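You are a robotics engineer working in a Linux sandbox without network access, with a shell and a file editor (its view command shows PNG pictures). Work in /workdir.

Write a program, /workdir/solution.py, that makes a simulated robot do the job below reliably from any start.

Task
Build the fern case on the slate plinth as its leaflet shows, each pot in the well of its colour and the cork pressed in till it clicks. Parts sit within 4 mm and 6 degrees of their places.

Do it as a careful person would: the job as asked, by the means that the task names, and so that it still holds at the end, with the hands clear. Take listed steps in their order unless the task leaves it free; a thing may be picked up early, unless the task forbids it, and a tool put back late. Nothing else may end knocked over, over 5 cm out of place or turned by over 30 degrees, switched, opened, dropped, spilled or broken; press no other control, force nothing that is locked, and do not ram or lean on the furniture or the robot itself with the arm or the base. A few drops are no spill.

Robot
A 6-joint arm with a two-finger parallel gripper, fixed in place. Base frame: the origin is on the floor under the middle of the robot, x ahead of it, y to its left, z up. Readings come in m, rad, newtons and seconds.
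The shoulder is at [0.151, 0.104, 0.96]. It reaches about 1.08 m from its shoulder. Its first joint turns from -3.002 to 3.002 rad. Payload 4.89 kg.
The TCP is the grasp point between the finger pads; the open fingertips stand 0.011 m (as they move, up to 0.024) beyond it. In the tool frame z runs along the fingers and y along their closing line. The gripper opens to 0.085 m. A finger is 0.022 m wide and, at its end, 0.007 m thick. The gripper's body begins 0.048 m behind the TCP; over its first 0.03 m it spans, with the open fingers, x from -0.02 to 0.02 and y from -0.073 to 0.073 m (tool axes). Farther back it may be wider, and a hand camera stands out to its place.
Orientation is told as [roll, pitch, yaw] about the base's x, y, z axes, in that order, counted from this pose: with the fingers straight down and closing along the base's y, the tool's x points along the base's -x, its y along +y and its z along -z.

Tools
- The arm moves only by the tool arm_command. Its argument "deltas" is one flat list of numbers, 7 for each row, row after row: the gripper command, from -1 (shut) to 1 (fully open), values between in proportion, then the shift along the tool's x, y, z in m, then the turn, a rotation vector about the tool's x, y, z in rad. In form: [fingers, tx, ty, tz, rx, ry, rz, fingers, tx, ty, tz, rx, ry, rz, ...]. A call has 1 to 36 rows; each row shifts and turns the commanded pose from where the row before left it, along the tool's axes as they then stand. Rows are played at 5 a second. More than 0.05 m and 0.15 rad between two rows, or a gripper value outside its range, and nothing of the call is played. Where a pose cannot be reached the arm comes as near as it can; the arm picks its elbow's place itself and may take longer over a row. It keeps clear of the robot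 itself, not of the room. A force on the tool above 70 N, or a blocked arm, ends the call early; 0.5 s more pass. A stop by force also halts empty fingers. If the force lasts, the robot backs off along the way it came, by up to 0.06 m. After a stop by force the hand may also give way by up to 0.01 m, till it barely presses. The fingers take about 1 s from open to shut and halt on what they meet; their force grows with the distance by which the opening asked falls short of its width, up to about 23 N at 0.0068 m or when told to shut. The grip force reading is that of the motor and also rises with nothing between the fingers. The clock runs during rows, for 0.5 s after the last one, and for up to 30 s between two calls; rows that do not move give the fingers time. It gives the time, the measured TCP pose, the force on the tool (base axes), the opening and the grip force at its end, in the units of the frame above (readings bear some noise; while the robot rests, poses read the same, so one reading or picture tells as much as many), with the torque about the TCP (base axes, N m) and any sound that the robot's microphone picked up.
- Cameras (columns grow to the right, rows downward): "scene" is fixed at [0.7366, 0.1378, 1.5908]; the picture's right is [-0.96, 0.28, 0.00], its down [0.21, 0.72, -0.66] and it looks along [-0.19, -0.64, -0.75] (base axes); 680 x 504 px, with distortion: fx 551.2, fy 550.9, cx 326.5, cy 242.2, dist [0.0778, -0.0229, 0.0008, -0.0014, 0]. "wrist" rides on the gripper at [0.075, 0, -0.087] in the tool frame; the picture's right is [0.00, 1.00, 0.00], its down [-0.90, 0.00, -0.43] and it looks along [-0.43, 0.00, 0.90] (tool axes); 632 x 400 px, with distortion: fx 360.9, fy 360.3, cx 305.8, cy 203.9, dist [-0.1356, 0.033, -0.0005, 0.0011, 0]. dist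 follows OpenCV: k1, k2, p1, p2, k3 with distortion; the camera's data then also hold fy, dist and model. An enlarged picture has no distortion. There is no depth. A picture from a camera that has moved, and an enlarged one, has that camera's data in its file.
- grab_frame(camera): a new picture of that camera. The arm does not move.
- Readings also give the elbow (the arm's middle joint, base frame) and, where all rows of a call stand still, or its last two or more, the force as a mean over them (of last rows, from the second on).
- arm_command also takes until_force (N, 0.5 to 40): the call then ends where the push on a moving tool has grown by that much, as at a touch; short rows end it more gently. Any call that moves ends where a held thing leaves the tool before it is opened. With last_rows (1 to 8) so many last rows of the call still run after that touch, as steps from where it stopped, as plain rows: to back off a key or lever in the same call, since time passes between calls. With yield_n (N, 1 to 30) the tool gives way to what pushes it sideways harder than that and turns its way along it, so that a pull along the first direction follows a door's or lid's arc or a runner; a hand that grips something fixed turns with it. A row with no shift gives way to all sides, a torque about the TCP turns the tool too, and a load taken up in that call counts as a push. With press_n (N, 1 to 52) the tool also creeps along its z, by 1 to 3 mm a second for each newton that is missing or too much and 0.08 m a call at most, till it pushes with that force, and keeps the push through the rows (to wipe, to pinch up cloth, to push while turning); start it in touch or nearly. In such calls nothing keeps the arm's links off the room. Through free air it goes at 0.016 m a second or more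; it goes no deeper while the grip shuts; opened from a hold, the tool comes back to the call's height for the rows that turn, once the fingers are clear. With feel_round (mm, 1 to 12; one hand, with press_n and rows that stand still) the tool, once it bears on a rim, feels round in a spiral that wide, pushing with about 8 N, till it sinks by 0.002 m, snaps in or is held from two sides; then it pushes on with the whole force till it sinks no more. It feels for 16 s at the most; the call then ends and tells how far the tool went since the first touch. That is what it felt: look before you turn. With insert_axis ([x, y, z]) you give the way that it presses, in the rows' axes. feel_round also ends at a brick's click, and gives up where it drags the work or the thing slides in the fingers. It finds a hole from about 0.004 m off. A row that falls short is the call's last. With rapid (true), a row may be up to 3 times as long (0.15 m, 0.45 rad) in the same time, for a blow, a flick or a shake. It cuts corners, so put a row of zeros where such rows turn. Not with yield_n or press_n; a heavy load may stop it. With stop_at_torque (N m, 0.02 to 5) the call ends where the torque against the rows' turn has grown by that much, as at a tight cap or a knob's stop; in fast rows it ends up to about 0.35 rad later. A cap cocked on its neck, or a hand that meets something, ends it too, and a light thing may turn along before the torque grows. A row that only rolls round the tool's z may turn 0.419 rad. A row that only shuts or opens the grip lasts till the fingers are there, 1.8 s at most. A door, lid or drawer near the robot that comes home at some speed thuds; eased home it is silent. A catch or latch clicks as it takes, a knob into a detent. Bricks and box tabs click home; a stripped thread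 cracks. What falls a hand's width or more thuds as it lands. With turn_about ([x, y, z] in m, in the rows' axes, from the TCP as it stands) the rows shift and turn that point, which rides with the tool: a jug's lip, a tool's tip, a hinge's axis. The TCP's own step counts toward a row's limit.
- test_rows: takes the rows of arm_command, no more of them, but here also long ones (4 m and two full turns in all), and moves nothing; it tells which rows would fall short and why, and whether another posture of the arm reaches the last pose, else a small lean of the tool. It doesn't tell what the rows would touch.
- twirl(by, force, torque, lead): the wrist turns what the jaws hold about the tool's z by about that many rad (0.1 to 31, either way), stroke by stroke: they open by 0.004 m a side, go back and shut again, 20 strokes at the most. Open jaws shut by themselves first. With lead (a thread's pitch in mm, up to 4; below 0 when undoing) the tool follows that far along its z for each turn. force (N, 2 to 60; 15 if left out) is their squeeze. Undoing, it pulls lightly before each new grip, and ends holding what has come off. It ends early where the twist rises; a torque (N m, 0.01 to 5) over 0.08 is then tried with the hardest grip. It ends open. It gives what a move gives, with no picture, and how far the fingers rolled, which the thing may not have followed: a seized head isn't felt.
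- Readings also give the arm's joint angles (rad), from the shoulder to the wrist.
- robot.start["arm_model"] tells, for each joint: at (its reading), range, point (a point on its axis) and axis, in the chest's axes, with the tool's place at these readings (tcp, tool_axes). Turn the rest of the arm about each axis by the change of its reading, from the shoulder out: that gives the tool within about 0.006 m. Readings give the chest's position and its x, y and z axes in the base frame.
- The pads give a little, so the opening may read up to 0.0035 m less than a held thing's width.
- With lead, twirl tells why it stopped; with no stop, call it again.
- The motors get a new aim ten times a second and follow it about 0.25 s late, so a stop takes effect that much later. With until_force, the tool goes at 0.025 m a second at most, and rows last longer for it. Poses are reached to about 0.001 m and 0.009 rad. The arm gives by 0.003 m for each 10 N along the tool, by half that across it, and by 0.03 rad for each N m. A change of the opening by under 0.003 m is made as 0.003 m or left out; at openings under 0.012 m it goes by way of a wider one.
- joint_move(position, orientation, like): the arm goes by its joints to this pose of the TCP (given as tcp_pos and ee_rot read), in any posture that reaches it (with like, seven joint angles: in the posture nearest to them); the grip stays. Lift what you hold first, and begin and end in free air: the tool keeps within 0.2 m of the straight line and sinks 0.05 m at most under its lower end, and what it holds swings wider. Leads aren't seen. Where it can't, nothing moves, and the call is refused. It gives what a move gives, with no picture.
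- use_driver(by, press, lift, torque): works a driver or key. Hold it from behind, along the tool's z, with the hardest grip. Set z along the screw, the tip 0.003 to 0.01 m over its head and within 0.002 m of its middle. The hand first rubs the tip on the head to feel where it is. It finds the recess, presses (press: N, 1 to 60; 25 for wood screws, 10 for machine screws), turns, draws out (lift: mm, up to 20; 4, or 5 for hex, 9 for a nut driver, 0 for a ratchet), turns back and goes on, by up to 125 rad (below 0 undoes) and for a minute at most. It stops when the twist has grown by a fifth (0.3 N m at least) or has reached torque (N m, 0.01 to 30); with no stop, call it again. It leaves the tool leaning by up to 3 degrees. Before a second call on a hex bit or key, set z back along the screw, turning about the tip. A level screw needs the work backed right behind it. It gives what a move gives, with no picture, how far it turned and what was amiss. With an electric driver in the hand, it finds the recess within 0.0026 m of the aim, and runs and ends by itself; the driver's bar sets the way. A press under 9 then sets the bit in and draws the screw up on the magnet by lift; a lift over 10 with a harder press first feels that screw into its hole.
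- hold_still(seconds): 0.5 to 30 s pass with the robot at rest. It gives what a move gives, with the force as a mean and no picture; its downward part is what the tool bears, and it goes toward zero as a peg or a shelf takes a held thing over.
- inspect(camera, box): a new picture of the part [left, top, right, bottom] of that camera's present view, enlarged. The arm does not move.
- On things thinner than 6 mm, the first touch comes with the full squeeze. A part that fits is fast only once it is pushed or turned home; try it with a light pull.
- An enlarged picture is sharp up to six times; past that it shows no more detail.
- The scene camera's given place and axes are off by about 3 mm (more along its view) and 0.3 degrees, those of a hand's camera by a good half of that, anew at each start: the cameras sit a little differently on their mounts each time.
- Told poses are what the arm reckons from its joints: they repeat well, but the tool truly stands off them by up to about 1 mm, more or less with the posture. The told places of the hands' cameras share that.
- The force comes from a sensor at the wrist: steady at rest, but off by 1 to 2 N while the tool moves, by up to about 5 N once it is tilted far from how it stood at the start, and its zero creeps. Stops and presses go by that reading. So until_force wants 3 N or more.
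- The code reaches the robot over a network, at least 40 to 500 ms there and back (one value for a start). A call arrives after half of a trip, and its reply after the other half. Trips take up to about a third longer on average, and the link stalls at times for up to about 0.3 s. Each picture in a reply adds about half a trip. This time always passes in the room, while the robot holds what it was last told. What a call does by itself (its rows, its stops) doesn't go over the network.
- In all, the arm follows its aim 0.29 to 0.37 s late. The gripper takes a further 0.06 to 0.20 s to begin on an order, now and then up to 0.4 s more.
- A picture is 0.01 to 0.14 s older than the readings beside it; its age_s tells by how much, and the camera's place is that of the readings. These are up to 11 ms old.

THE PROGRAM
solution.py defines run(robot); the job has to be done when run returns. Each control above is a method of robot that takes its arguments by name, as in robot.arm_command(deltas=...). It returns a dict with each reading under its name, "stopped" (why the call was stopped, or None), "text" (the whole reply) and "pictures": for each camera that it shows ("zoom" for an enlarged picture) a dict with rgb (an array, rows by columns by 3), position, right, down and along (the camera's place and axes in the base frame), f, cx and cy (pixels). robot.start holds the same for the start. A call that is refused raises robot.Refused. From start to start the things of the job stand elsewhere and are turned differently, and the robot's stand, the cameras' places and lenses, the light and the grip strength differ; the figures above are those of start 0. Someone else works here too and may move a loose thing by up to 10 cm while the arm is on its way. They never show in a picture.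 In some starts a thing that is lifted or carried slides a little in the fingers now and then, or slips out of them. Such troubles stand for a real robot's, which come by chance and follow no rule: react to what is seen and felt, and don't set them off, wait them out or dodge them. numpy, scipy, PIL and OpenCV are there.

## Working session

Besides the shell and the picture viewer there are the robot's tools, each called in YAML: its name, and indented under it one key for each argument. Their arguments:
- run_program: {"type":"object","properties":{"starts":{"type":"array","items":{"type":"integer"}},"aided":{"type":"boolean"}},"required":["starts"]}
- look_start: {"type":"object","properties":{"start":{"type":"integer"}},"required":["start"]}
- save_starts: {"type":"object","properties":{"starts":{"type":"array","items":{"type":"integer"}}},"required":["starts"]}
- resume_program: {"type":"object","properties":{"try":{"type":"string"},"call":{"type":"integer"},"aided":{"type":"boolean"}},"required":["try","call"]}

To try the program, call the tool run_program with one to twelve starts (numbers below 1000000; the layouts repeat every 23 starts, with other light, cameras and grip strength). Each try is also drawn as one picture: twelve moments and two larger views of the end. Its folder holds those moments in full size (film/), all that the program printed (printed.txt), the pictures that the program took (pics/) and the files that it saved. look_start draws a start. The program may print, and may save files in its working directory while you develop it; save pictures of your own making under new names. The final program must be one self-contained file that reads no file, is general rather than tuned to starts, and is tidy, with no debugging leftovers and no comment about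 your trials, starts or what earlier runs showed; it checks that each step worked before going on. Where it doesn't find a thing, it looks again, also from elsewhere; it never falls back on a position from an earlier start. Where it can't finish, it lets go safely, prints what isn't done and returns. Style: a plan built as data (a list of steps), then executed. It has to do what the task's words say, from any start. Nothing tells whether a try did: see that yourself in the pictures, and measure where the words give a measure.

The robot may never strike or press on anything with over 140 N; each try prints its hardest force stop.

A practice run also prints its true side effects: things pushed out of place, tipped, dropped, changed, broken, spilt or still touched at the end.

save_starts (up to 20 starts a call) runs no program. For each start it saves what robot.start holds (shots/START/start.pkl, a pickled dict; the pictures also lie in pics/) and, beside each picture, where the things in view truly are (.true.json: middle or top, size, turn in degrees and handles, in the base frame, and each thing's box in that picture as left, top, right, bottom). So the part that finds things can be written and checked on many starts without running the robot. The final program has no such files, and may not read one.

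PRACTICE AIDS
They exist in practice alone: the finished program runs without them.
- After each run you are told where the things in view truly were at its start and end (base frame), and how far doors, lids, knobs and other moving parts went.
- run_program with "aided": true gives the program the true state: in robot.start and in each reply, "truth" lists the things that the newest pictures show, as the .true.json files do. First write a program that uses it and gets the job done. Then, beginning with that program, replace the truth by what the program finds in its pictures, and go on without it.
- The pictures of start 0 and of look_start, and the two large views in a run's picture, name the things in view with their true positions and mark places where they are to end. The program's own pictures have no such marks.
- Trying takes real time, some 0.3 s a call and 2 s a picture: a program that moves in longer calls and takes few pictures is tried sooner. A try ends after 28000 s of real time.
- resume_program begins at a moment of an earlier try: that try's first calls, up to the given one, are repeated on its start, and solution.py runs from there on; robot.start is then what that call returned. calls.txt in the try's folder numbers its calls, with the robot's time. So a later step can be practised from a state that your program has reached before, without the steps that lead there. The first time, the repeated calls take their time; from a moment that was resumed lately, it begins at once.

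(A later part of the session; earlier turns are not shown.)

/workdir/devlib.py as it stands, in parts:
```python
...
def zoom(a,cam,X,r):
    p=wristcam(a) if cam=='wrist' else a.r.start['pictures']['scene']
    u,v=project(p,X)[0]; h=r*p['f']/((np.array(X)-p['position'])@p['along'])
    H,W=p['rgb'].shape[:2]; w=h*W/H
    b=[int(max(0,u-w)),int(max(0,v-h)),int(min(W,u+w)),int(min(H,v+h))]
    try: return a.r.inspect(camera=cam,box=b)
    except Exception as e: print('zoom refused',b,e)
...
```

View /workdir/tmp/f.png

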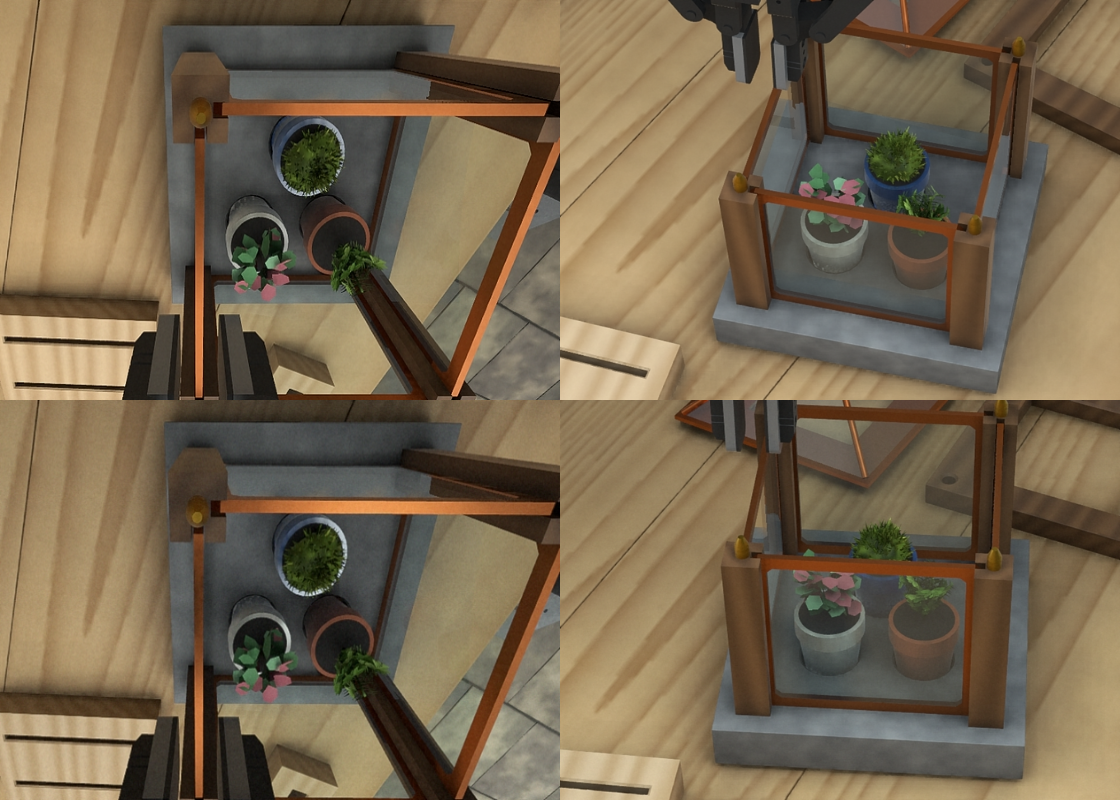

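run_program:
  starts: [139,140,141,142,143,144,145,146]

```text
start 139: the program ran to its end; ended at 750 s after 403 calls; force stops 0; side effects: none; picture: runs/028_start139/film.png
truly, at the start (base frame, m): slate plinth middle [0.639, -0.291, 0.755], turned 63.0 degrees; fern pot middle [0.772, -0.365, 0.778], turned 139.0 degrees; nerve plant pot middle [0.357, -0.51, 0.778], turned -74.0 degrees; moss pot middle [0.329, -0.604, 0.769], turned -177.0 degrees; corner post middle [0.834, -0.059, 0.819], turned -49.0 degrees; corner post middle [0.796, -0.092, 0.819], turned -139.0 degrees; corner post middle [0.758, -0.125, 0.819], turned -139.0 degrees; corner post middle [0.721, -0.158, 0.819], turned 131.0 degrees; clear pane middle [0.92, -0.171, 0.803], turned -53.0 degrees; clear pane middle [0.885, -0.198, 0.803], turned -53.0 degrees; clear pane middle [0.85, -0.225, 0.803], turned -53.0 degrees; clear pane middle [0.815, -0.252, 0.803], turned -53.0 degrees; oak frame middle [0.441, -0.423, 0.748], turned 128.0 degrees; glazed roof middle [0.615, -0.567, 0.78], turned -68.0 degrees; vent cork middle [0.481, -0.707, 0.753], turned -71.0 degrees; post holder middle [0.777, -0.108, 0.753], turned -139.0 degrees
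truly, at the end (base frame, m): slate plinth middle [0.639, -0.291, 0.755], turned 63.0 degrees; fern pot middle [0.609, -0.303, 0.799], turned 126.0 degrees; nerve plant pot middle [0.633, -0.259, 0.799], turned -81.0 degrees; moss pot middle [0.661, -0.301, 0.79], turned -84.0 degrees; corner post middle [0.558, -0.317, 0.824], turned -27.0 degrees; corner post middle [0.72, -0.265, 0.824], turned 153.0 degrees; corner post middle [0.613, -0.21, 0.824], turned -117.0 degrees; corner post middle [0.665, -0.371, 0.824], turned 64.0 degrees; clear pane middle [0.667, -0.238, 0.826], turned -27.0 degrees; clear pane middle [0.692, -0.318, 0.826], turned -117.0 degrees; clear pane middle [0.612, -0.345, 0.826], turned -27.0 degrees; oak frame middle [0.64, -0.291, 0.89], turned 153.0 degrees; glazed roof middle [0.64, -0.291, 0.93], turned -27.0 degrees; vent cork middle [0.64, -0.291, 0.973], turned -22.0 degrees; post holder middle [0.777, -0.108, 0.753], turned -139.0 degrees; pane holder middle [0.867, -0.211, 0.753], turned -143.0 degrees
roof: it isn't where it was
The fern case is built.

start 140: the program ran to its end; ended at 637 s after 361 calls; force stops 0; side effects: none; picture: runs/028_start140/film.png
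truly, at the start (base frame, m): slate plinth middle [0.723, -0.487, 0.755], turned 57.0 degrees; fern pot middle [0.27, -0.66, 0.778], turned -141.0 degrees; nerve plant pot middle [0.384, -0.804, 0.778], turned 74.0 degrees; moss pot middle [0.437, -0.743, 0.769], turned -163.0 degrees; corner post middle [0.747, -0.238, 0.819], turned -45.0 degrees; corner post middle [0.711, -0.273, 0.819], turned -135.0 degrees; corner post middle [0.676, -0.308, 0.819], turned -135.0 degrees; corner post middle [0.64, -0.343, 0.819], turned 135.0 degrees; clear pane middle [0.937, -0.272, 0.803], turned -29.0 degrees; clear pane middle [0.915, -0.31, 0.803], turned -29.0 degrees; clear pane middle [0.894, -0.349, 0.803], turned -29.0 degrees; clear pane middle [0.872, -0.387, 0.803], turned -29.0 degrees; oak frame middle [0.405, -0.538, 0.748], turned 112.0 degrees; glazed roof middle [0.562, -0.677, 0.78], turned -133.0 degrees; vent cork middle [0.587, -0.831, 0.753], turned 77.0 degrees
truly, at the end (base frame, m): slate plinth middle [0.723, -0.487, 0.755], turned 57.0 degrees; fern pot middle [0.692, -0.497, 0.799], turned -99.0 degrees; nerve plant pot middle [0.719, -0.454, 0.799], turned 71.0 degrees; moss pot middle [0.744, -0.5, 0.79], turned -121.0 degrees; corner post middle [0.64, -0.505, 0.824], turned -34.0 degrees; corner post middle [0.806, -0.47, 0.824], turned 147.0 degrees; corner post middle [0.706, -0.404, 0.824], turned -123.0 degrees; corner post middle [0.74, -0.57, 0.824], turned 57.0 degrees; clear pane middle [0.756, -0.438, 0.826], turned -34.0 degrees; clear pane middle [0.773, -0.52, 0.826], turned -123.0 degrees; clear pane middle [0.689, -0.537, 0.826], turned -33.0 degrees; clear pane middle [0.673, -0.454, 0.826], turned 57.0 degrees; oak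 frame middle [0.723, -0.487, 0.89], turned 146.0 degrees; glazed roof middle [0.723, -0.487, 0.93], turned -124.0 degrees; vent cork middle [0.723, -0.487, 0.973], turned 59.0 degrees; fern case leaflet middle [0.852, -0.702, 0.873], turned -132.0 degrees
The fern case is built.

start 141: the program ran to its end; ended at 647 s after 380 calls; force stops 0; side effects: none; picture: runs/028_start141/film.png
truly, at the start (base frame, m): slate plinth middle [0.616, -0.348, 0.755], turned 153.0 degrees; fern pot middle [0.391, -0.695, 0.778], turned 91.0 degrees; nerve plant pot middle [0.305, -0.521, 0.778], turned 43.0 degrees; moss pot middle [0.219, -0.595, 0.769], turned -85.0 degrees; corner post middle [0.689, -0.059, 0.819], turned -50.0 degrees; corner post middle [0.651, -0.091, 0.819], turned -140.0 degrees; corner post middle [0.613, -0.123, 0.819], turned -140.0 degrees; corner post middle [0.574, -0.155, 0.819], turned 130.0 degrees; clear pane middle [0.805, -0.147, 0.803], turned -45.0 degrees; clear pane middle [0.774, -0.178, 0.803], turned -45.0 degrees; clear pane middle [0.742, -0.209, 0.803], turned -45.0 degrees; clear pane middle [0.711, -0.24, 0.803], turned -45.0 degrees; oak frame middle [0.367, -0.38, 0.748], turned -136.0 degrees; glazed roof middle [0.492, -0.528, 0.78], turned -141.0 degrees; vent cork middle [0.579, -0.702, 0.753], turned 13.0 degrees; post holder middle [0.632, -0.107, 0.753], turned -140.0 degrees
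truly, at the end (base frame, m): slate plinth middle [0.616, -0.348, 0.755], turned 153.0 degrees; fern pot middle [0.628, -0.377, 0.799], turned 125.0 degrees; nerve plant pot middle [0.584, -0.355, 0.799], turned 77.0 degrees; moss pot middle [0.628, -0.325, 0.79], turned -97.0 degrees; corner post middle [0.59, -0.267, 0.824], turned -117.0 degrees; corner post middle [0.696, -0.322, 0.824], turned 153.0 degrees; corner post middle [0.642, -0.428, 0.824], turned 63.0 degrees; corner post middle [0.536, -0.374, 0.824], turned -27.0 degrees; clear pane middle [0.563, -0.321, 0.826], turned -117.0 degrees; clear pane middle [0.643, -0.295, 0.826], turned -27.0 degrees; clear pane middle [0.67, -0.375, 0.826], turned -117.0 degrees; clear pane middle [0.589, -0.402, 0.826], turned -27.0 degrees; oak frame middle [0.616, -0.348, 0.89], turned -117.0 degrees; glazed roof middle [0.616, -0.349, 0.93], turned -117.0 degrees; vent cork middle [0.616, -0.349, 0.973], turned 91.0 degrees; fern case leaflet middle [0.799, -0.551, 0.873], turned -126.0 degrees
The fern case is built.

start 142: the program ran to its end; ended at 763 s after 386 calls; force stops 0; side effects: none; picture: runs/028_start142/film.png
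truly, at the start (base frame, m): slate plinth middle [0.494, -0.384, 0.755], turned -40.0 degrees; fern pot middle [0.229, -0.679, 0.778], turned 128.0 degrees; nerve plant pot middle [0.147, -0.637, 0.778], turned 152.0 degrees; moss pot middle [0.598, -0.541, 0.769], turned -4.0 degrees; corner post middle [0.705, -0.151, 0.819], turned -45.0 degrees; corner post middle [0.67, -0.186, 0.819], turned -135.0 degrees; corner post middle [0.635, -0.222, 0.819], turned -135.0 degrees; corner post middle [0.6, -0.257, 0.819], turned 135.0 degrees; clear pane middle [0.878, -0.308, 0.803], turned -62.0 degrees; clear pane middle [0.84, -0.329, 0.803], turned -62.0 degrees; clear pane middle [0.801, -0.35, 0.803], turned -62.0 degrees; clear pane middle [0.762, -0.371, 0.803], turned -62.0 degrees; oak frame middle [0.365, -0.556, 0.748], turned -107.0 degrees; glazed roof middle [0.433, -0.899, 0.78], turned 22.0 degrees; vent cork middle [0.518, -0.682, 0.753], turned -82.0 degrees
truly, at the end (base frame, m): slate plinth middle [0.494, -0.384, 0.755], turned -40.0 degrees; fern pot middle [0.489, -0.352, 0.799], turned 163.0 degrees; nerve plant pot middle [0.526, -0.384, 0.799], turned -174.0 degrees; moss pot middle [0.479, -0.403, 0.79], turned -74.0 degrees; corner post middle [0.488, -0.299, 0.824], turned -131.0 degrees; corner post middle [0.579, -0.377, 0.824], turned 139.0 degrees; corner post middle [0.501, -0.468, 0.824], turned 49.0 degrees; clear pane middle [0.54, -0.422, 0.826], turned -131.0 degrees; clear pane middle [0.455, -0.43, 0.826], turned -40.0 degrees; clear pane middle [0.533, -0.338, 0.826], turned -40.0 degrees; oak frame middle [0.494, -0.384, 0.89], turned -41.0 degrees; glazed roof middle [0.494, -0.384, 0.93], turned 49.0 degrees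; vent cork middle [0.494, -0.384, 0.973], turned -77.0 degrees; post holder middle [0.653, -0.204, 0.753], turned -135.0 degrees
The fern case is built.

start 143: the program ran to its end; ended at 788 s after 364 calls; force stops 0; side effects: none; picture: runs/028_start143/film.png
truly, at the start (base frame, m): slate plinth middle [0.578, -0.498, 0.755], turned -144.0 degrees; fern pot middle [0.251, -0.683, 0.778], turned -4.0 degrees; nerve plant pot middle [0.505, -0.915, 0.778], turned 38.0 degrees; moss pot middle [0.318, -0.875, 0.769], turned 13.0 degrees; corner post middle [0.722, -0.202, 0.819], turned -55.0 degrees; corner post middle [0.681, -0.231, 0.819], turned -145.0 degrees; corner post middle [0.64, -0.259, 0.819], turned -145.0 degrees; corner post middle [0.598, -0.287, 0.819], turned 125.0 degrees; clear pane middle [0.824, -0.343, 0.803], turned -31.0 degrees; clear pane middle [0.802, -0.38, 0.803], turned -31.0 degrees; clear pane middle [0.779, -0.418, 0.803], turned -31.0 degrees; clear pane middle [0.757, -0.456, 0.803], turned -31.0 degrees; oak frame middle [0.327, -0.55, 0.748], turned -129.0 degrees; glazed roof middle [0.474, -0.702, 0.78], turned -112.0 degrees; vent cork middle [0.657, -0.617, 0.753], turned -138.0 degrees; post holder middle [0.66, -0.245, 0.753], turned -145.0 degrees
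truly, at the end (base frame, m): slate plinth middle [0.578, -0.498, 0.755], turned -144.0 degrees; fern pot middle [0.61, -0.502, 0.799], turned 28.0 degrees; nerve plant pot middle [0.569, -0.53, 0.799], turned 136.0 degrees; moss pot middle [0.563, -0.479, 0.79], turned 33.0 degrees; corner post middle [0.591, -0.415, 0.824], turned -144.0 degrees; corner post middle [0.661, -0.513, 0.824], turned 126.0 degrees; corner post middle [0.494, -0.484, 0.824], turned -55.0 degrees; corner post middle [0.564, -0.582, 0.824], turned 36.0 degrees; clear pane middle [0.529, -0.533, 0.826], turned -54.0 degrees; clear pane middle [0.543, -0.449, 0.826], turned -145.0 degrees; clear pane middle [0.626, -0.464, 0.826], turned -55.0 degrees; clear pane middle [0.612, -0.547, 0.826], turned -145.0 degrees; oak frame middle [0.577, -0.499, 0.89], turned -144.0 degrees; glazed roof middle [0.577, -0.499, 0.93], turned -55.0 degrees; vent cork middle [0.577, -0.499, 0.973], turned 2.0 degrees; fern case leaflet middle [0.835, -0.673, 0.873], turned -128.0 degrees
The fern case is built.

start 144: the program ran to its end; ended at 731 s after 401 calls; force stops 0; side effects: none; picture: runs/028_start144/film.png
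truly, at the start (base frame, m): slate plinth middle [0.65, -0.497, 0.755], turned 150.0 degrees; fern pot middle [0.488, -0.394, 0.778], turned -97.0 degrees; nerve plant pot middle [0.237, -0.68, 0.778], turned -170.0 degrees; moss pot middle [0.552, -0.764, 0.769], turned 97.0 degrees; corner post middle [0.653, -0.177, 0.819], turned -33.0 degrees; corner post middle [0.626, -0.218, 0.819], turned -123.0 degrees; corner post middle [0.598, -0.26, 0.819], turned -123.0 degrees; corner post middle [0.571, -0.302, 0.819], turned 147.0 degrees; clear pane middle [0.835, -0.277, 0.803], turned -39.0 degrees; clear pane middle [0.808, -0.311, 0.803], turned -39.0 degrees; clear pane middle [0.78, -0.345, 0.803], turned -39.0 degrees; clear pane middle [0.752, -0.379, 0.803], turned -39.0 degrees; oak frame middle [0.342, -0.531, 0.748], turned -88.0 degrees; glazed roof middle [0.485, -0.66, 0.78], turned -137.0 degrees; vent cork middle [0.395, -0.722, 0.753], turned -102.0 degrees; post holder middle [0.612, -0.239, 0.753], turned -123.0 degrees
truly, at the end (base frame, m): slate plinth middle [0.65, -0.497, 0.755], turned 150.0 degrees; fern pot middle [0.661, -0.528, 0.799], turned -81.0 degrees; nerve plant pot middle [0.618, -0.503, 0.799], turned -140.0 degrees; moss pot middle [0.662, -0.476, 0.79], turned 69.0 degrees; corner post middle [0.628, -0.416, 0.824], turned -119.0 degrees; corner post middle [0.568, -0.519, 0.824], turned -30.0 degrees; corner post middle [0.672, -0.579, 0.824], turned 60.0 degrees; corner post middle [0.732, -0.475, 0.824], turned 150.0 degrees; clear pane middle [0.599, -0.467, 0.826], turned -120.0 degrees; clear pane middle [0.681, -0.446, 0.826], turned -30.0 degrees; clear pane middle [0.703, -0.527, 0.826], turned -120.0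 degrees; clear pane middle [0.62, -0.549, 0.826], turned -30.0 degrees; oak frame middle [0.65, -0.498, 0.89], turned -30.0 degrees; glazed roof middle [0.65, -0.498, 0.93], turned -120.0 degrees; vent cork middle [0.65, -0.498, 0.973], turned -87.0 degrees; fern case leaflet middle [0.869, -0.653, 0.873], turned -141.0 degrees
moss pot: it isn't where it was
The fern case is built.

start 145: the program ran to its end; ended at 694 s after 369 calls; force stops 0; side effects: none; picture: runs/028_start145/film.png
truly, at the start (base frame, m): slate plinth middle [0.593, -0.381, 0.755], turned 32.0 degrees; fern pot middle [0.457, -0.676, 0.778], turned 156.0 degrees; nerve plant pot middle [0.425, -0.754, 0.778], turned -3.0 degrees; moss pot middle [0.618, -0.797, 0.769], turned 141.0 degrees; corner post middle [0.777, -0.15, 0.819], turned -45.0 degrees; corner post middle [0.741, -0.185, 0.819], turned -135.0 degrees; corner post middle [0.706, -0.22, 0.819], turned -135.0 degrees; corner post middle [0.67, -0.255, 0.819], turned 135.0 degrees; clear pane middle [0.933, -0.334, 0.803], turned -83.0 degrees; clear pane middle [0.889, -0.339, 0.803], turned -83.0 degrees; clear pane middle [0.845, -0.345, 0.803], turned -83.0 degrees; clear pane middle [0.802, -0.35, 0.803], turned -83.0 degrees; oak frame middle [0.393, -0.543, 0.748], turned 144.0 degrees; glazed roof middle [0.512, -0.884, 0.78], turned 28.0 degrees; vent cork middle [0.307, -0.659, 0.753], turned -62.0 degrees
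truly, at the end (base frame, m): slate plinth middle [0.593, -0.381, 0.755], turned 32.0 degrees; fern pot middle [0.56, -0.377, 0.799], turned -171.0 degrees; nerve plant pot middle [0.602, -0.35, 0.799], turned 93.0 degrees; moss pot middle [0.606, -0.402, 0.79], turned -48.0 degrees; corner post middle [0.51, -0.362, 0.824], turned -58.0 degrees; corner post middle [0.676, -0.399, 0.824], turned 122.0 degrees; corner post middle [0.611, -0.298, 0.824], turned -147.0 degrees; corner post middle [0.574, -0.464, 0.824], turned 32.0 degrees; clear pane middle [0.645, -0.349, 0.826], turned -58.0 degrees; clear pane middle [0.626, -0.431, 0.826], turned 32.0 degrees; clear pane middle [0.542, -0.412, 0.826], turned -58.0 degrees; clear pane middle [0.561, -0.33, 0.826], turned 32.0 degrees; oak frame middle [0.592, -0.381, 0.89], turned 122.0 degrees; glazed roof middle [0.592, -0.381, 0.93], turned 33.0 degrees; vent cork middle [0.592, -0.381, 0.973], turned -45.0 degrees; post holder middle [0.723, -0.202, 0.753], turned -135.0 degrees
The fern case is built.

start 146: the program ran to its end; ended at 827 s after 407 calls; force stops 0; side effects: none; picture: runs/028_start146/film.png
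truly, at the start (base frame, m): slate plinth middle [0.725, -0.372, 0.755], turned 129.0 degrees; fern pot middle [0.395, -0.562, 0.778], turned -146.0 degrees; nerve plant pot middle [0.529, -0.22, 0.778], turned 160.0 degrees; moss pot middle [0.407, -0.639, 0.769], turned -123.0 degrees; corner post middle [0.751, -0.09, 0.819], turned -45.0 degrees; corner post middle [0.715, -0.125, 0.819], turned -135.0 degrees; corner post middle [0.68, -0.161, 0.819], turned -135.0 degrees; corner post middle [0.645, -0.196, 0.819], turned 135.0 degrees; clear pane middle [0.919, -0.147, 0.803], turned -60.0 degrees; clear pane middle [0.881, -0.169, 0.803], turned -60.0 degrees; clear pane middle [0.843, -0.192, 0.803], turned -60.0 degrees; clear pane middle [0.805, -0.214, 0.803], turned -60.0 degrees; oak frame middle [0.428, -0.386, 0.748], turned -136.0 degrees; glazed roof middle [0.549, -0.557, 0.78], turned -134.0 degrees; vent cork middle [0.59, -0.717, 0.753], turned 157.0 degrees
truly, at the end (base frame, m): slate plinth middle [0.725, -0.372, 0.755], turned 129.0 degrees; fern pot middle [0.725, -0.404, 0.799], turned -107.0 degrees; nerve plant pot middle [0.693, -0.366, 0.799], turned 169.0 degrees; moss pot middle [0.744, -0.356, 0.79], turned -14.0 degrees; corner post middle [0.64, -0.362, 0.824], turned -51.0 degrees; corner post middle [0.809, -0.381, 0.824], turned 129.0 degrees; corner post middle [0.716, -0.456, 0.824], turned 40.0 degrees; corner post middle [0.734, -0.287, 0.824], turned -141.0 degrees; clear pane middle [0.687, -0.325, 0.826], turned 39.0 degrees; clear pane middle [0.771, -0.334, 0.826], turned -51.0 degrees; clear pane middle [0.762, -0.418, 0.826], turned 39.0 degrees; clear pane middle [0.679, -0.41, 0.826], turned -51.0 degrees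; oak frame middle [0.725, -0.372, 0.89], turned -141.0 degrees; glazed roof middle [0.725, -0.372, 0.93], turned -141.0 degrees; vent cork middle [0.725, -0.372, 0.973], turned 178.0 degrees; fern case leaflet middle [0.943, -0.494, 0.873], turned -128.0 degrees
roof: it isn't where it was
The fern case is built.
```

```bash
cd /workdir && cat > tmp/walls.py <<'E'
import glob,cv2,sys,numpy as np
rows=[]
for r in sys.argv[1:]:
    fs=sorted(glob.glob(f'runs/{r}/pics/*zoom.png'),key=lambda f:int(f.split('/')[-1].split('_')[0]))
    sc=[f for f in fs[-36:-16] if cv2.imread(f).shape[0]/cv2.imread(f).shape[1]>0.69][-7:]
    rows.append(np.hstack([cv2.resize(cv2.imread(f),(260,194)) for f in sc]))
w=min(r.shape[1] for r in rows)
cv2.imwrite('tmp/f.png',np.vstack([r[:,:w] for r in rows]))
E
python tmp/walls.py 028_start139 028_start142
```

```text
(no output)
```

View /workdir/tmp/f.png

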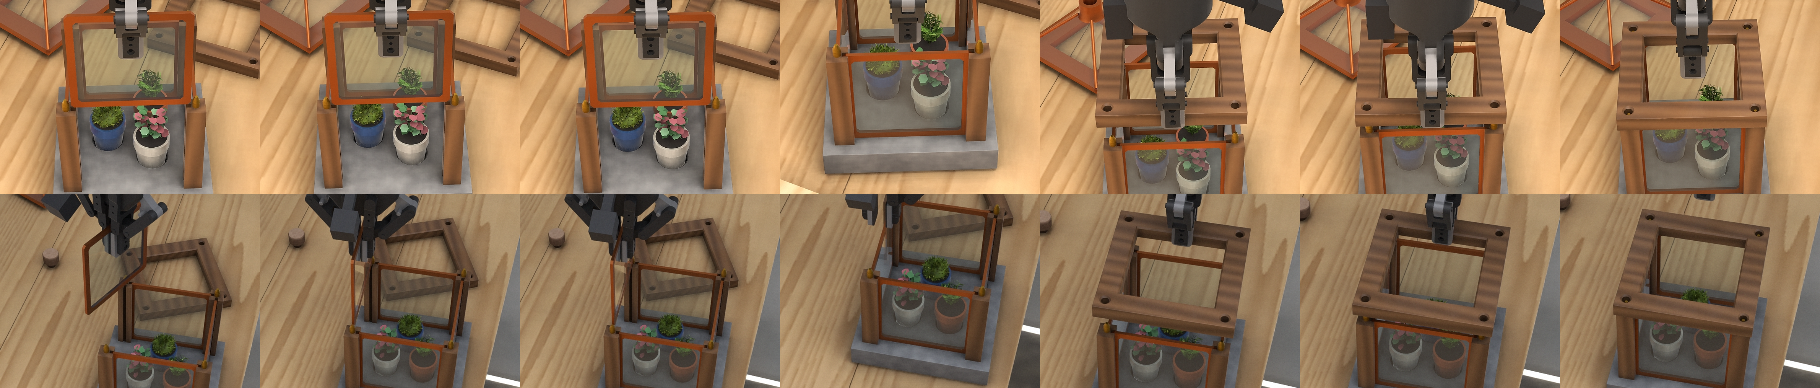

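run_program:
  starts: [147,148,149,150,151,152,153,161]

```text
start 147: the program ran to its end; ended at 801 s after 384 calls; force stops 0; side effects: none; picture: runs/029_start147/film.png
truly, at the start (base frame, m): slate plinth middle [0.624, -0.423, 0.755], turned -137.0 degrees; fern pot middle [0.619, -0.78, 0.778], turned -100.0 degrees; nerve plant pot middle [0.258, -0.562, 0.778], turned 177.0 degrees; moss pot middle [0.438, -0.759, 0.769], turned -37.0 degrees; corner post middle [0.674, -0.126, 0.819], turned -42.0 degrees; corner post middle [0.641, -0.163, 0.819], turned -132.0 degrees; corner post middle [0.607, -0.2, 0.819], turned -132.0 degrees; corner post middle [0.574, -0.238, 0.819], turned 138.0 degrees; clear pane middle [0.875, -0.248, 0.803], turned -55.0 degrees; clear pane middle [0.839, -0.273, 0.803], turned -55.0 degrees; clear pane middle [0.803, -0.298, 0.803], turned -55.0 degrees; clear pane middle [0.767, -0.323, 0.803], turned -55.0 degrees; oak frame middle [0.397, -0.494, 0.748], turned -136.0 degrees; glazed roof middle [0.501, -0.644, 0.78], turned -142.0 degrees; vent cork middle [0.203, -0.585, 0.753], turned -139.0 degrees; post holder middle [0.624, -0.182, 0.753], turned -132.0 degrees
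truly, at the end (base frame, m): slate plinth middle [0.624, -0.423, 0.755], turned -137.0 degrees; fern pot middle [0.657, -0.421, 0.799], turned -71.0 degrees; nerve plant pot middle [0.621, -0.455, 0.799], turned 175.0 degrees; moss pot middle [0.606, -0.405, 0.79], turned -9.0 degrees; corner post middle [0.622, -0.508, 0.824], turned 43.0 degrees; corner post middle [0.539, -0.42, 0.824], turned -47.0 degrees; corner post middle [0.709, -0.425, 0.824], turned 133.0 degrees; corner post middle [0.627, -0.338, 0.824], turned -136.0 degrees; clear pane middle [0.58, -0.465, 0.826], turned -47.0 degrees; clear pane middle [0.582, -0.38, 0.826], turned -137.0 degrees; clear pane middle [0.668, -0.382, 0.826], turned -47.0 degrees; clear pane middle [0.666, -0.467, 0.826], turned -137.0 degrees; oak frame middle [0.624, -0.423, 0.89], turned -137.0 degrees; glazed roof middle [0.624, -0.423, 0.93], turned -136.0 degrees; vent cork middle [0.624, -0.423, 0.973], turned -171.0 degrees; fern case leaflet middle [0.902, -0.533, 0.873], turned -137.0 degrees
The fern case is built.

start 148: the program ran to its end; ended at 643 s after 378 calls; force stops 0; side effects: none; picture: runs/029_start148/film.png
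truly, at the start (base frame, m): slate plinth middle [0.596, -0.469, 0.755], turned -163.0 degrees; fern pot middle [0.203, -0.554, 0.778], turned 76.0 degrees; nerve plant pot middle [0.479, -0.299, 0.778], turned -164.0 degrees; moss pot middle [0.389, -0.748, 0.769], turned -150.0 degrees; corner post middle [0.704, -0.105, 0.819], turned -39.0 degrees; corner post middle [0.672, -0.144, 0.819], turned -129.0 degrees; corner post middle [0.641, -0.183, 0.819], turned -129.0 degrees; corner post middle [0.61, -0.222, 0.819], turned 141.0 degrees; clear pane middle [0.797, -0.205, 0.803], turned -40.0 degrees; clear pane middle [0.769, -0.238, 0.803], turned -40.0 degrees; clear pane middle [0.741, -0.272, 0.803], turned -40.0 degrees; clear pane middle [0.712, -0.306, 0.803], turned -40.0 degrees; oak frame middle [0.357, -0.531, 0.748], turned -133.0 degrees; glazed roof middle [0.48, -0.655, 0.78], turned -123.0 degrees; vent cork middle [0.259, -0.701, 0.753], turned -119.0 degrees
truly, at the end (base frame, m): slate plinth middle [0.596, -0.469, 0.755], turned -163.0 degrees; fern pot middle [0.626, -0.482, 0.799], turned 122.0 degrees; nerve plant pot middle [0.578, -0.497, 0.799], turned -118.0 degrees; moss pot middle [0.589, -0.445, 0.79], turned -149.0 degrees; corner post middle [0.522, -0.429, 0.824], turned -74.0 degrees; corner post middle [0.671, -0.51, 0.824], turned 107.0 degrees; corner post middle [0.556, -0.544, 0.824], turned 16.0 degrees; corner post middle [0.637, -0.395, 0.824], turned -163.0 degrees; clear pane middle [0.539, -0.487, 0.826], turned -74.0 degrees; clear pane middle [0.58, -0.413, 0.826], turned 16.0 degrees; clear pane middle [0.654, -0.453, 0.826], turned -73.0 degrees; clear pane middle [0.613, -0.528, 0.826], turned 16.0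 degrees; oak frame middle [0.596, -0.47, 0.89], turned -164.0 degrees; glazed roof middle [0.596, -0.47, 0.93], turned -73.0 degrees; vent cork middle [0.596, -0.47, 0.973], turned -120.0 degrees; fern case leaflet middle [0.725, -0.715, 0.873], turned -135.0 degrees
The fern case is built.

start 149: the program ran to its end; ended at 735 s after 377 calls; force stops 0; side effects: none; picture: runs/029_start149/film.png
truly, at the start (base frame, m): slate plinth middle [0.712, -0.447, 0.755], turned 41.0 degrees; fern pot middle [0.45, -0.762, 0.778], turned 82.0 degrees; nerve plant pot middle [0.587, -0.287, 0.778], turned -135.0 degrees; moss pot middle [0.298, -0.653, 0.769], turned 83.0 degrees; corner post middle [0.771, -0.096, 0.819], turned -62.0 degrees; corner post middle [0.727, -0.12, 0.819], turned -152.0 degrees; corner post middle [0.683, -0.144, 0.819], turned -152.0 degrees; corner post middle [0.639, -0.167, 0.819], turned 118.0 degrees; clear pane middle [0.929, -0.205, 0.803], turned -43.0 degrees; clear pane middle [0.899, -0.237, 0.803], turned -43.0 degrees; clear pane middle [0.869, -0.269, 0.803], turned -43.0 degrees; clear pane middle [0.839, -0.301, 0.803], turned -43.0 degrees; oak frame middle [0.427, -0.406, 0.748], turned -130.0 degrees; glazed roof middle [0.532, -0.609, 0.78], turned -174.0 degrees; vent cork middle [0.611, -0.346, 0.753], turned 35.0 degrees
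truly, at the end (base frame, m): slate plinth middle [0.712, -0.447, 0.755], turned 41.0 degrees; fern pot middle [0.679, -0.447, 0.799], turned 108.0 degrees; nerve plant pot middle [0.717, -0.416, 0.799], turned -79.0 degrees; moss pot middle [0.728, -0.466, 0.79], turned 110.0 degrees; corner post middle [0.628, -0.441, 0.824], turned -49.0 degrees; corner post middle [0.797, -0.453, 0.824], turned 131.0 degrees; corner post middle [0.718, -0.362, 0.824], turned -138.0 degrees; corner post middle [0.707, -0.532, 0.824], turned 41.0 degrees; clear pane middle [0.757, -0.408, 0.826], turned -49.0 degrees; clear pane middle [0.751, -0.492, 0.826], turned 41.0 degrees; clear pane middle [0.667, -0.487, 0.826], turned -49.0 degrees; clear pane middle [0.673, -0.402, 0.826], turned 41.0 degrees; oak frame middle [0.712, -0.447, 0.89], turned -139.0 degrees; glazed roof middle [0.712, -0.448, 0.93], turned -139.0 degrees; vent cork middle [0.712, -0.448, 0.974], turned 30.0 degrees; fern case leaflet middle [0.891, -0.604, 0.873], turned -132.0 degrees
The fern case is built.

start 150: the program ran to its end; ended at 712 s after 415 calls; force stops 0; side effects: none; picture: runs/029_start150/film.png
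truly, at the start (base frame, m): slate plinth middle [0.599, -0.377, 0.755], turned 138.0 degrees; fern pot middle [0.334, -0.661, 0.778], turned 56.0 degrees; nerve plant pot middle [0.274, -0.702, 0.778], turned -44.0 degrees; moss pot middle [0.476, -0.793, 0.769], turned 111.0 degrees; corner post middle [0.688, -0.08, 0.819], turned -62.0 degrees; corner post middle [0.644, -0.103, 0.819], turned -152.0 degrees; corner post middle [0.6, -0.126, 0.819], turned -152.0 degrees; corner post middle [0.555, -0.15, 0.819], turned 118.0 degrees; clear pane middle [0.814, -0.23, 0.803], turned -49.0 degrees; clear pane middle [0.781, -0.259, 0.803], turned -49.0 degrees; clear pane middle [0.748, -0.288, 0.803], turned -49.0 degrees; clear pane middle [0.715, -0.317, 0.803], turned -49.0 degrees; oak frame middle [0.291, -0.446, 0.748], turned -156.0 degrees; glazed roof middle [0.479, -0.55, 0.78], turned -140.0 degrees; vent cork middle [0.388, -0.632, 0.753], turned 37.0 degrees
truly, at the end (base frame, m): slate plinth middle [0.599, -0.377, 0.755], turned 138.0 degrees; fern pot middle [0.604, -0.41, 0.799], turned 126.0 degrees; nerve plant pot middle [0.566, -0.375, 0.799], turned 3.0 degrees; moss pot middle [0.616, -0.359, 0.79], turned 55.0 degrees; corner post middle [0.595, -0.292, 0.824], turned -132.0 degrees; corner post middle [0.684, -0.374, 0.824], turned 137.0 degrees; corner post middle [0.603, -0.462, 0.824], turned 48.0 degrees; corner post middle [0.514, -0.381, 0.824], turned -42.0 degrees; clear pane middle [0.644, -0.418, 0.826], turned -133.0 degrees; clear pane middle [0.559, -0.422, 0.826], turned -43.0 degrees; clear pane middle [0.639, -0.333, 0.826], turned -42.0 degrees; oak frame middle [0.599, -0.378, 0.89], turned -132.0 degrees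; glazed roof middle [0.599, -0.378, 0.93], turned -132.0 degrees; vent cork middle [0.599, -0.378, 0.973], turned 55.0 degrees; fern case leaflet middle [0.797, -0.561, 0.873], turned -145.0 degrees; pane holder middle [0.763, -0.274, 0.753], turned -138.0 degrees
fern pot: it isn't where it was
The fern case is built.

start 151: the program ran to its end; ended at 674 s after 367 calls; force stops 0; side effects: none; picture: runs/029_start151/film.png
truly, at the start (base frame, m): slate plinth middle [0.588, -0.443, 0.755], turned 123.0 degrees; fern pot middle [0.208, -0.615, 0.778], turned -29.0 degrees; nerve plant pot middle [0.274, -0.773, 0.778], turned -116.0 degrees; moss pot middle [0.236, -0.709, 0.769], turned -154.0 degrees; corner post middle [0.673, -0.131, 0.819], turned -64.0 degrees; corner post middle [0.628, -0.152, 0.819], turned -154.0 degrees; corner post middle [0.583, -0.174, 0.819], turned -154.0 degrees; corner post middle [0.538, -0.196, 0.819], turned 116.0 degrees; clear pane middle [0.79, -0.223, 0.803], turned -29.0 degrees; clear pane middle [0.769, -0.261, 0.803], turned -29.0 degrees; clear pane middle [0.748, -0.3, 0.803], turned -29.0 degrees; clear pane middle [0.727, -0.338, 0.803], turned -29.0 degrees; oak frame middle [0.329, -0.461, 0.748], turned -131.0 degrees; glazed roof middle [0.469, -0.624, 0.78], turned -161.0 degrees; vent cork middle [0.617, -0.804, 0.753], turned 134.0 degrees
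truly, at the end (base frame, m): slate plinth middle [0.588, -0.443, 0.755], turned 123.0 degrees; fern pot middle [0.584, -0.475, 0.799], turned 3.0 degrees; nerve plant pot middle [0.556, -0.434, 0.799], turned -53.0 degrees; moss pot middle [0.608, -0.429, 0.79], turned -27.0 degrees; corner post middle [0.606, -0.36, 0.824], turned -146.0 degrees; corner post middle [0.671, -0.461, 0.824], turned 123.0 degrees; corner post middle [0.571, -0.527, 0.824], turned 33.0 degrees; corner post middle [0.505, -0.426, 0.824], turned -57.0 degrees; clear pane middle [0.556, -0.393, 0.826], turned 33.0 degrees; clear pane middle [0.638, -0.411, 0.826], turned -57.0 degrees; clear pane middle [0.621, -0.494, 0.826], turned 34.0 degrees; clear pane middle [0.538, -0.476, 0.826], turned -57.0 degrees; oak frame middle [0.588, -0.443, 0.89], turned -147.0 degrees; glazed roof middle [0.588, -0.443, 0.93], turned -147.0 degrees; vent cork middle [0.588, -0.443, 0.973], turned 123.0 degrees; fern case leaflet middle [0.808, -0.589, 0.873], turned -134.0 degrees
The fern case is built.

start 152: the program ran to its end; ended at 764 s after 389 calls; force stops 0; side effects: none; picture: runs/029_start152/film.png
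truly, at the start (base frame, m): slate plinth middle [0.627, -0.386, 0.755], turned 129.0 degrees; fern pot middle [0.259, -0.567, 0.778], turned -2.0 degrees; nerve plant pot middle [0.448, -0.215, 0.778], turned -82.0 degrees; moss pot middle [0.463, -0.737, 0.769], turned -86.0 degrees; corner post middle [0.687, -0.04, 0.819], turned -54.0 degrees; corner post middle [0.647, -0.069, 0.819], turned -144.0 degrees; corner post middle [0.606, -0.099, 0.819], turned -144.0 degrees; corner post middle [0.565, -0.128, 0.819], turned 126.0 degrees; clear pane middle [0.842, -0.113, 0.803], turned -14.0 degrees; clear pane middle [0.831, -0.156, 0.803], turned -14.0 degrees; clear pane middle [0.82, -0.199, 0.803], turned -14.0 degrees; clear pane middle [0.809, -0.241, 0.803], turned -14.0 degrees; oak frame middle [0.35, -0.392, 0.748], turned -31.0 degrees; glazed roof middle [0.48, -0.545, 0.78], turned -152.0 degrees; vent cork middle [0.323, -0.632, 0.753], turned 123.0 degrees
truly, at the end (base frame, m): slate plinth middle [0.627, -0.386, 0.755], turned 129.0 degrees; fern pot middle [0.627, -0.418, 0.799], turned 37.0 degrees; nerve plant pot middle [0.595, -0.379, 0.799], turned -87.0 degrees; moss pot middle [0.647, -0.37, 0.79], turned 27.0 degrees; corner post middle [0.636, -0.302, 0.824], turned -141.0 degrees; corner post middle [0.543, -0.377, 0.824], turned -51.0 degrees; corner post middle [0.711, -0.395, 0.824], turned 129.0 degrees; corner post middle [0.618, -0.471, 0.824], turned 39.0 degrees; clear pane middle [0.589, -0.339, 0.826], turned 38.0 degrees; clear pane middle [0.674, -0.349, 0.826], turned -51.0 degrees; clear pane middle [0.664, -0.434, 0.826], turned 39.0 degrees; clear pane middle [0.58, -0.424, 0.826], turned -51.0 degrees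; oak frame middle [0.627, -0.386, 0.89], turned -51.0 degrees; glazed roof middle [0.627, -0.386, 0.93], turned -141.0 degrees; vent cork middle [0.627, -0.386, 0.973], turned 146.0 degrees; fern case leaflet middle [0.765, -0.577, 0.873], turned -141.0 degrees
The fern case is built.

start 153: the program ran to its end; ended at 638 s after 387 calls; force stops 0; side effects: none; picture: runs/029_start153/film.png
truly, at the start (base frame, m): slate plinth middle [0.668, -0.463, 0.755], turned 23.0 degrees; fern pot middle [0.483, -0.768, 0.778], turned 123.0 degrees; nerve plant pot middle [0.243, -0.55, 0.778], turned 120.0 degrees; moss pot middle [0.342, -0.798, 0.769], turned 26.0 degrees; corner post middle [0.775, -0.149, 0.819], turned -55.0 degrees; corner post middle [0.734, -0.178, 0.819], turned -145.0 degrees; corner post middle [0.693, -0.206, 0.819], turned -145.0 degrees; corner post middle [0.652, -0.235, 0.819], turned 125.0 degrees; clear pane middle [0.911, -0.265, 0.803], turned -52.0 degrees; clear pane middle [0.876, -0.292, 0.803], turned -52.0 degrees; clear pane middle [0.841, -0.319, 0.803], turned -52.0 degrees; clear pane middle [0.807, -0.346, 0.803], turned -52.0 degrees; oak frame middle [0.373, -0.515, 0.748], turned -133.0 degrees; glazed roof middle [0.532, -0.624, 0.78], turned -139.0 degrees; vent cork middle [0.313, -0.631, 0.753], turned -12.0 degrees; post holder middle [0.713, -0.192, 0.753], turned -145.0 degrees
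truly, at the end (base frame, m): slate plinth middle [0.668, -0.463, 0.755], turned 23.0 degrees; fern pot middle [0.637, -0.453, 0.799], turned 147.0 degrees; nerve plant pot middle [0.683, -0.433, 0.799], turned -127.0 degrees; moss pot middle [0.678, -0.485, 0.79], turned -70.0 degrees; corner post middle [0.589, -0.431, 0.824], turned -67.0 degrees; corner post middle [0.747, -0.494, 0.824], turned 113.0 degrees; corner post middle [0.699, -0.384, 0.824], turned -157.0 degrees; corner post middle [0.636, -0.542, 0.824], turned 23.0 degrees; clear pane middle [0.723, -0.438, 0.826], turned -66.0 degrees; clear pane middle [0.692, -0.517, 0.826], turned 23.0 degrees; clear pane middle [0.612, -0.485, 0.826], turned -67.0 degrees; clear pane middle [0.645, -0.407, 0.826], turned 23.0 degrees; oak frame middle [0.668, -0.462, 0.89], turned -157.0 degrees; glazed roof middle [0.668, -0.462, 0.93], turned -157.0 degrees; vent cork middle [0.668, -0.462, 0.973], turned 38.0 degrees; fern case leaflet middle [0.788, -0.682, 0.873], turned -136.0 degrees
The fern case is built.

start 161: the program ran to its end; ended at 728 s after 385 calls; force stops 0; side effects: none; picture: runs/029_start161/film.png
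truly, at the start (base frame, m): slate plinth middle [0.641, -0.497, 0.755], turned 73.0 degrees; fern pot middle [0.314, -0.705, 0.778], turned -166.0 degrees; nerve plant pot middle [0.223, -0.572, 0.778], turned 168.0 degrees; moss pot middle [0.384, -0.801, 0.769], turned 151.0 degrees; corner post middle [0.704, -0.194, 0.819], turned -58.0 degrees; corner post middle [0.662, -0.22, 0.819], turned -148.0 degrees; corner post middle [0.619, -0.247, 0.819], turned -148.0 degrees; corner post middle [0.577, -0.273, 0.819], turned 122.0 degrees; clear pane middle [0.835, -0.252, 0.803], turned -49.0 degrees; clear pane middle [0.802, -0.281, 0.803], turned -49.0 degrees; clear pane middle [0.769, -0.31, 0.803], turned -49.0 degrees; clear pane middle [0.736, -0.34, 0.803], turned -49.0 degrees; oak frame middle [0.385, -0.539, 0.748], turned -136.0 degrees; glazed roof middle [0.516, -0.716, 0.78], turned -150.0 degrees; vent cork middle [0.353, -0.875, 0.753], turned -35.0 degrees; post holder middle [0.641, -0.233, 0.753], turned -148.0 degrees
truly, at the end (base frame, m): slate plinth middle [0.641, -0.497, 0.755], turned 73.0 degrees; fern pot middle [0.614, -0.514, 0.799], turned -139.0 degrees; nerve plant pot middle [0.628, -0.468, 0.799], turned 166.0 degrees; moss pot middle [0.665, -0.505, 0.79], turned -151.0 degrees; corner post middle [0.566, -0.537, 0.824], turned -18.0 degrees; corner post middle [0.716, -0.458, 0.824], turned 163.0 degrees; corner post middle [0.602, -0.422, 0.824], turned -108.0 degrees; corner post middle [0.68, -0.573, 0.824], turned 73.0 degrees; clear pane middle [0.659, -0.441, 0.826], turned -17.0 degrees; clear pane middle [0.698, -0.514, 0.826], turned -108.0 degrees; clear pane middle [0.623, -0.555, 0.826], turned -17.0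 degrees; clear pane middle [0.584, -0.48, 0.826], turned -107.0 degrees; oak frame middle [0.642, -0.498, 0.89], turned -107.0 degrees; glazed roof middle [0.641, -0.498, 0.93], turned -107.0 degrees; vent cork middle [0.641, -0.498, 0.973], turned -24.0 degrees; fern case leaflet middle [0.835, -0.695, 0.873], turned -137.0 degrees
The fern case is built.
```

```bash
cd /workdir && python - <<'E'
import glob,cv2,numpy as np
fs=sorted(glob.glob('runs/029_start150/pics/*zoom.png'),key=lambda f:int(f.split('/')[-1].split('_')[0]))
ims=[cv2.resize(cv2.imread(f),(400,290)) for f in fs[-30:-22]]
cv2.imwrite('tmp/f.png',np.vstack([np.hstack(ims[:4]),np.hstack(ims[4:])]))
E
md5sum solution.py runs/029_start161/solution.py runs/027_start43/solution.py; grep -nE "open\(|pickle|truth|import os|import sys|debug|TODO|start [0-9]|trial run|imwrite|imread" solution.py; grep -n "print(" solution.py; grep -n "^import\|^from" solution.py; grep -h . runs/02[789]_*/printed.txt | sort | uniq -c
```

```text
73ee85c7a7af9ce8ca439f6939d0d779  solution.py
73ee85c7a7af9ce8ca439f6939d0d779  runs/029_start161/solution.py
73ee85c7a7af9ce8ca439f6939d0d779  runs/027_start43/solution.py
1821:                print(f"{label}: {reason}")
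1834:        print("The fern case is built.")
1836:        print(f"Stopped, for {reason}. Not done: {', '.join(left)}.")
8:import contextlib
9:import functools
10:import itertools
11:import math
12:from dataclasses import dataclass, replace
14:import cv2
15:import numpy as np
16:from scipy.optimize import least_squares
17:from scipy.spatial import ConvexHull
18:from scipy.spatial.transform import Rotation
     24 The fern case is built.
      1 fern pot: it isn't where it was
      2 moss pot: it isn't where it was
      2 roof: it isn't where it was
```

View /workdir/tmp/f.png

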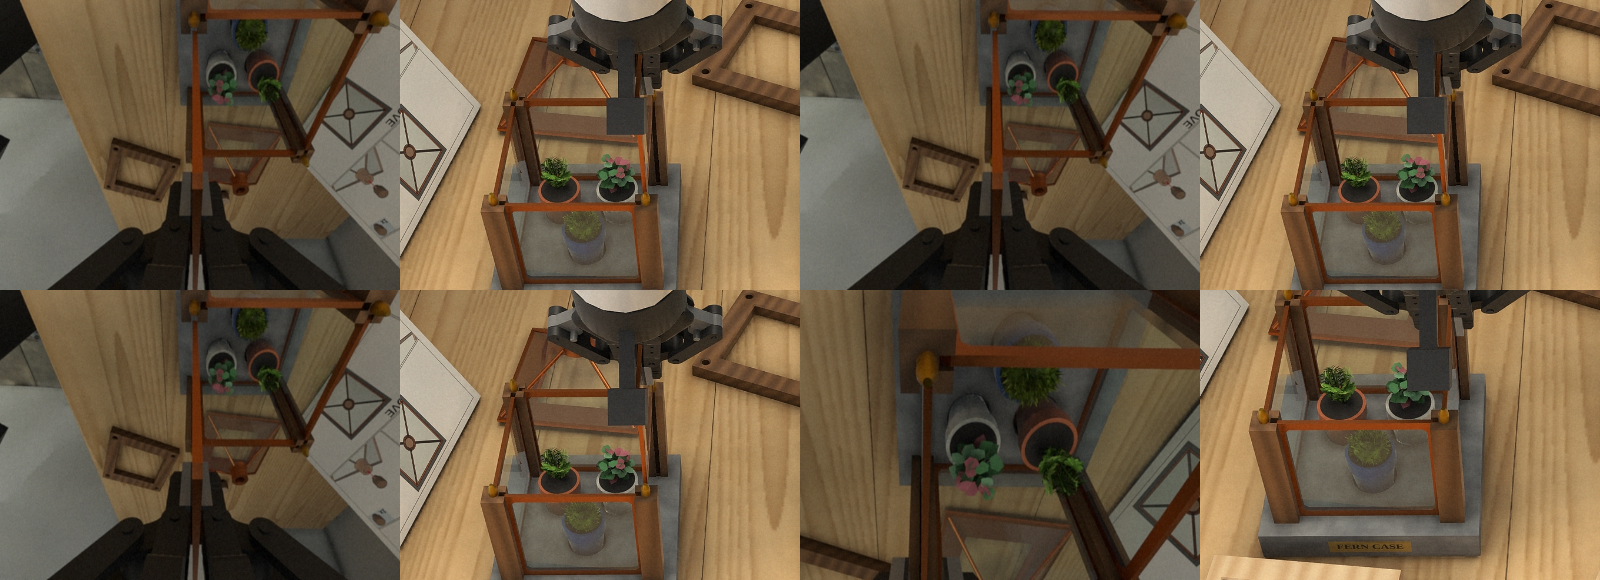

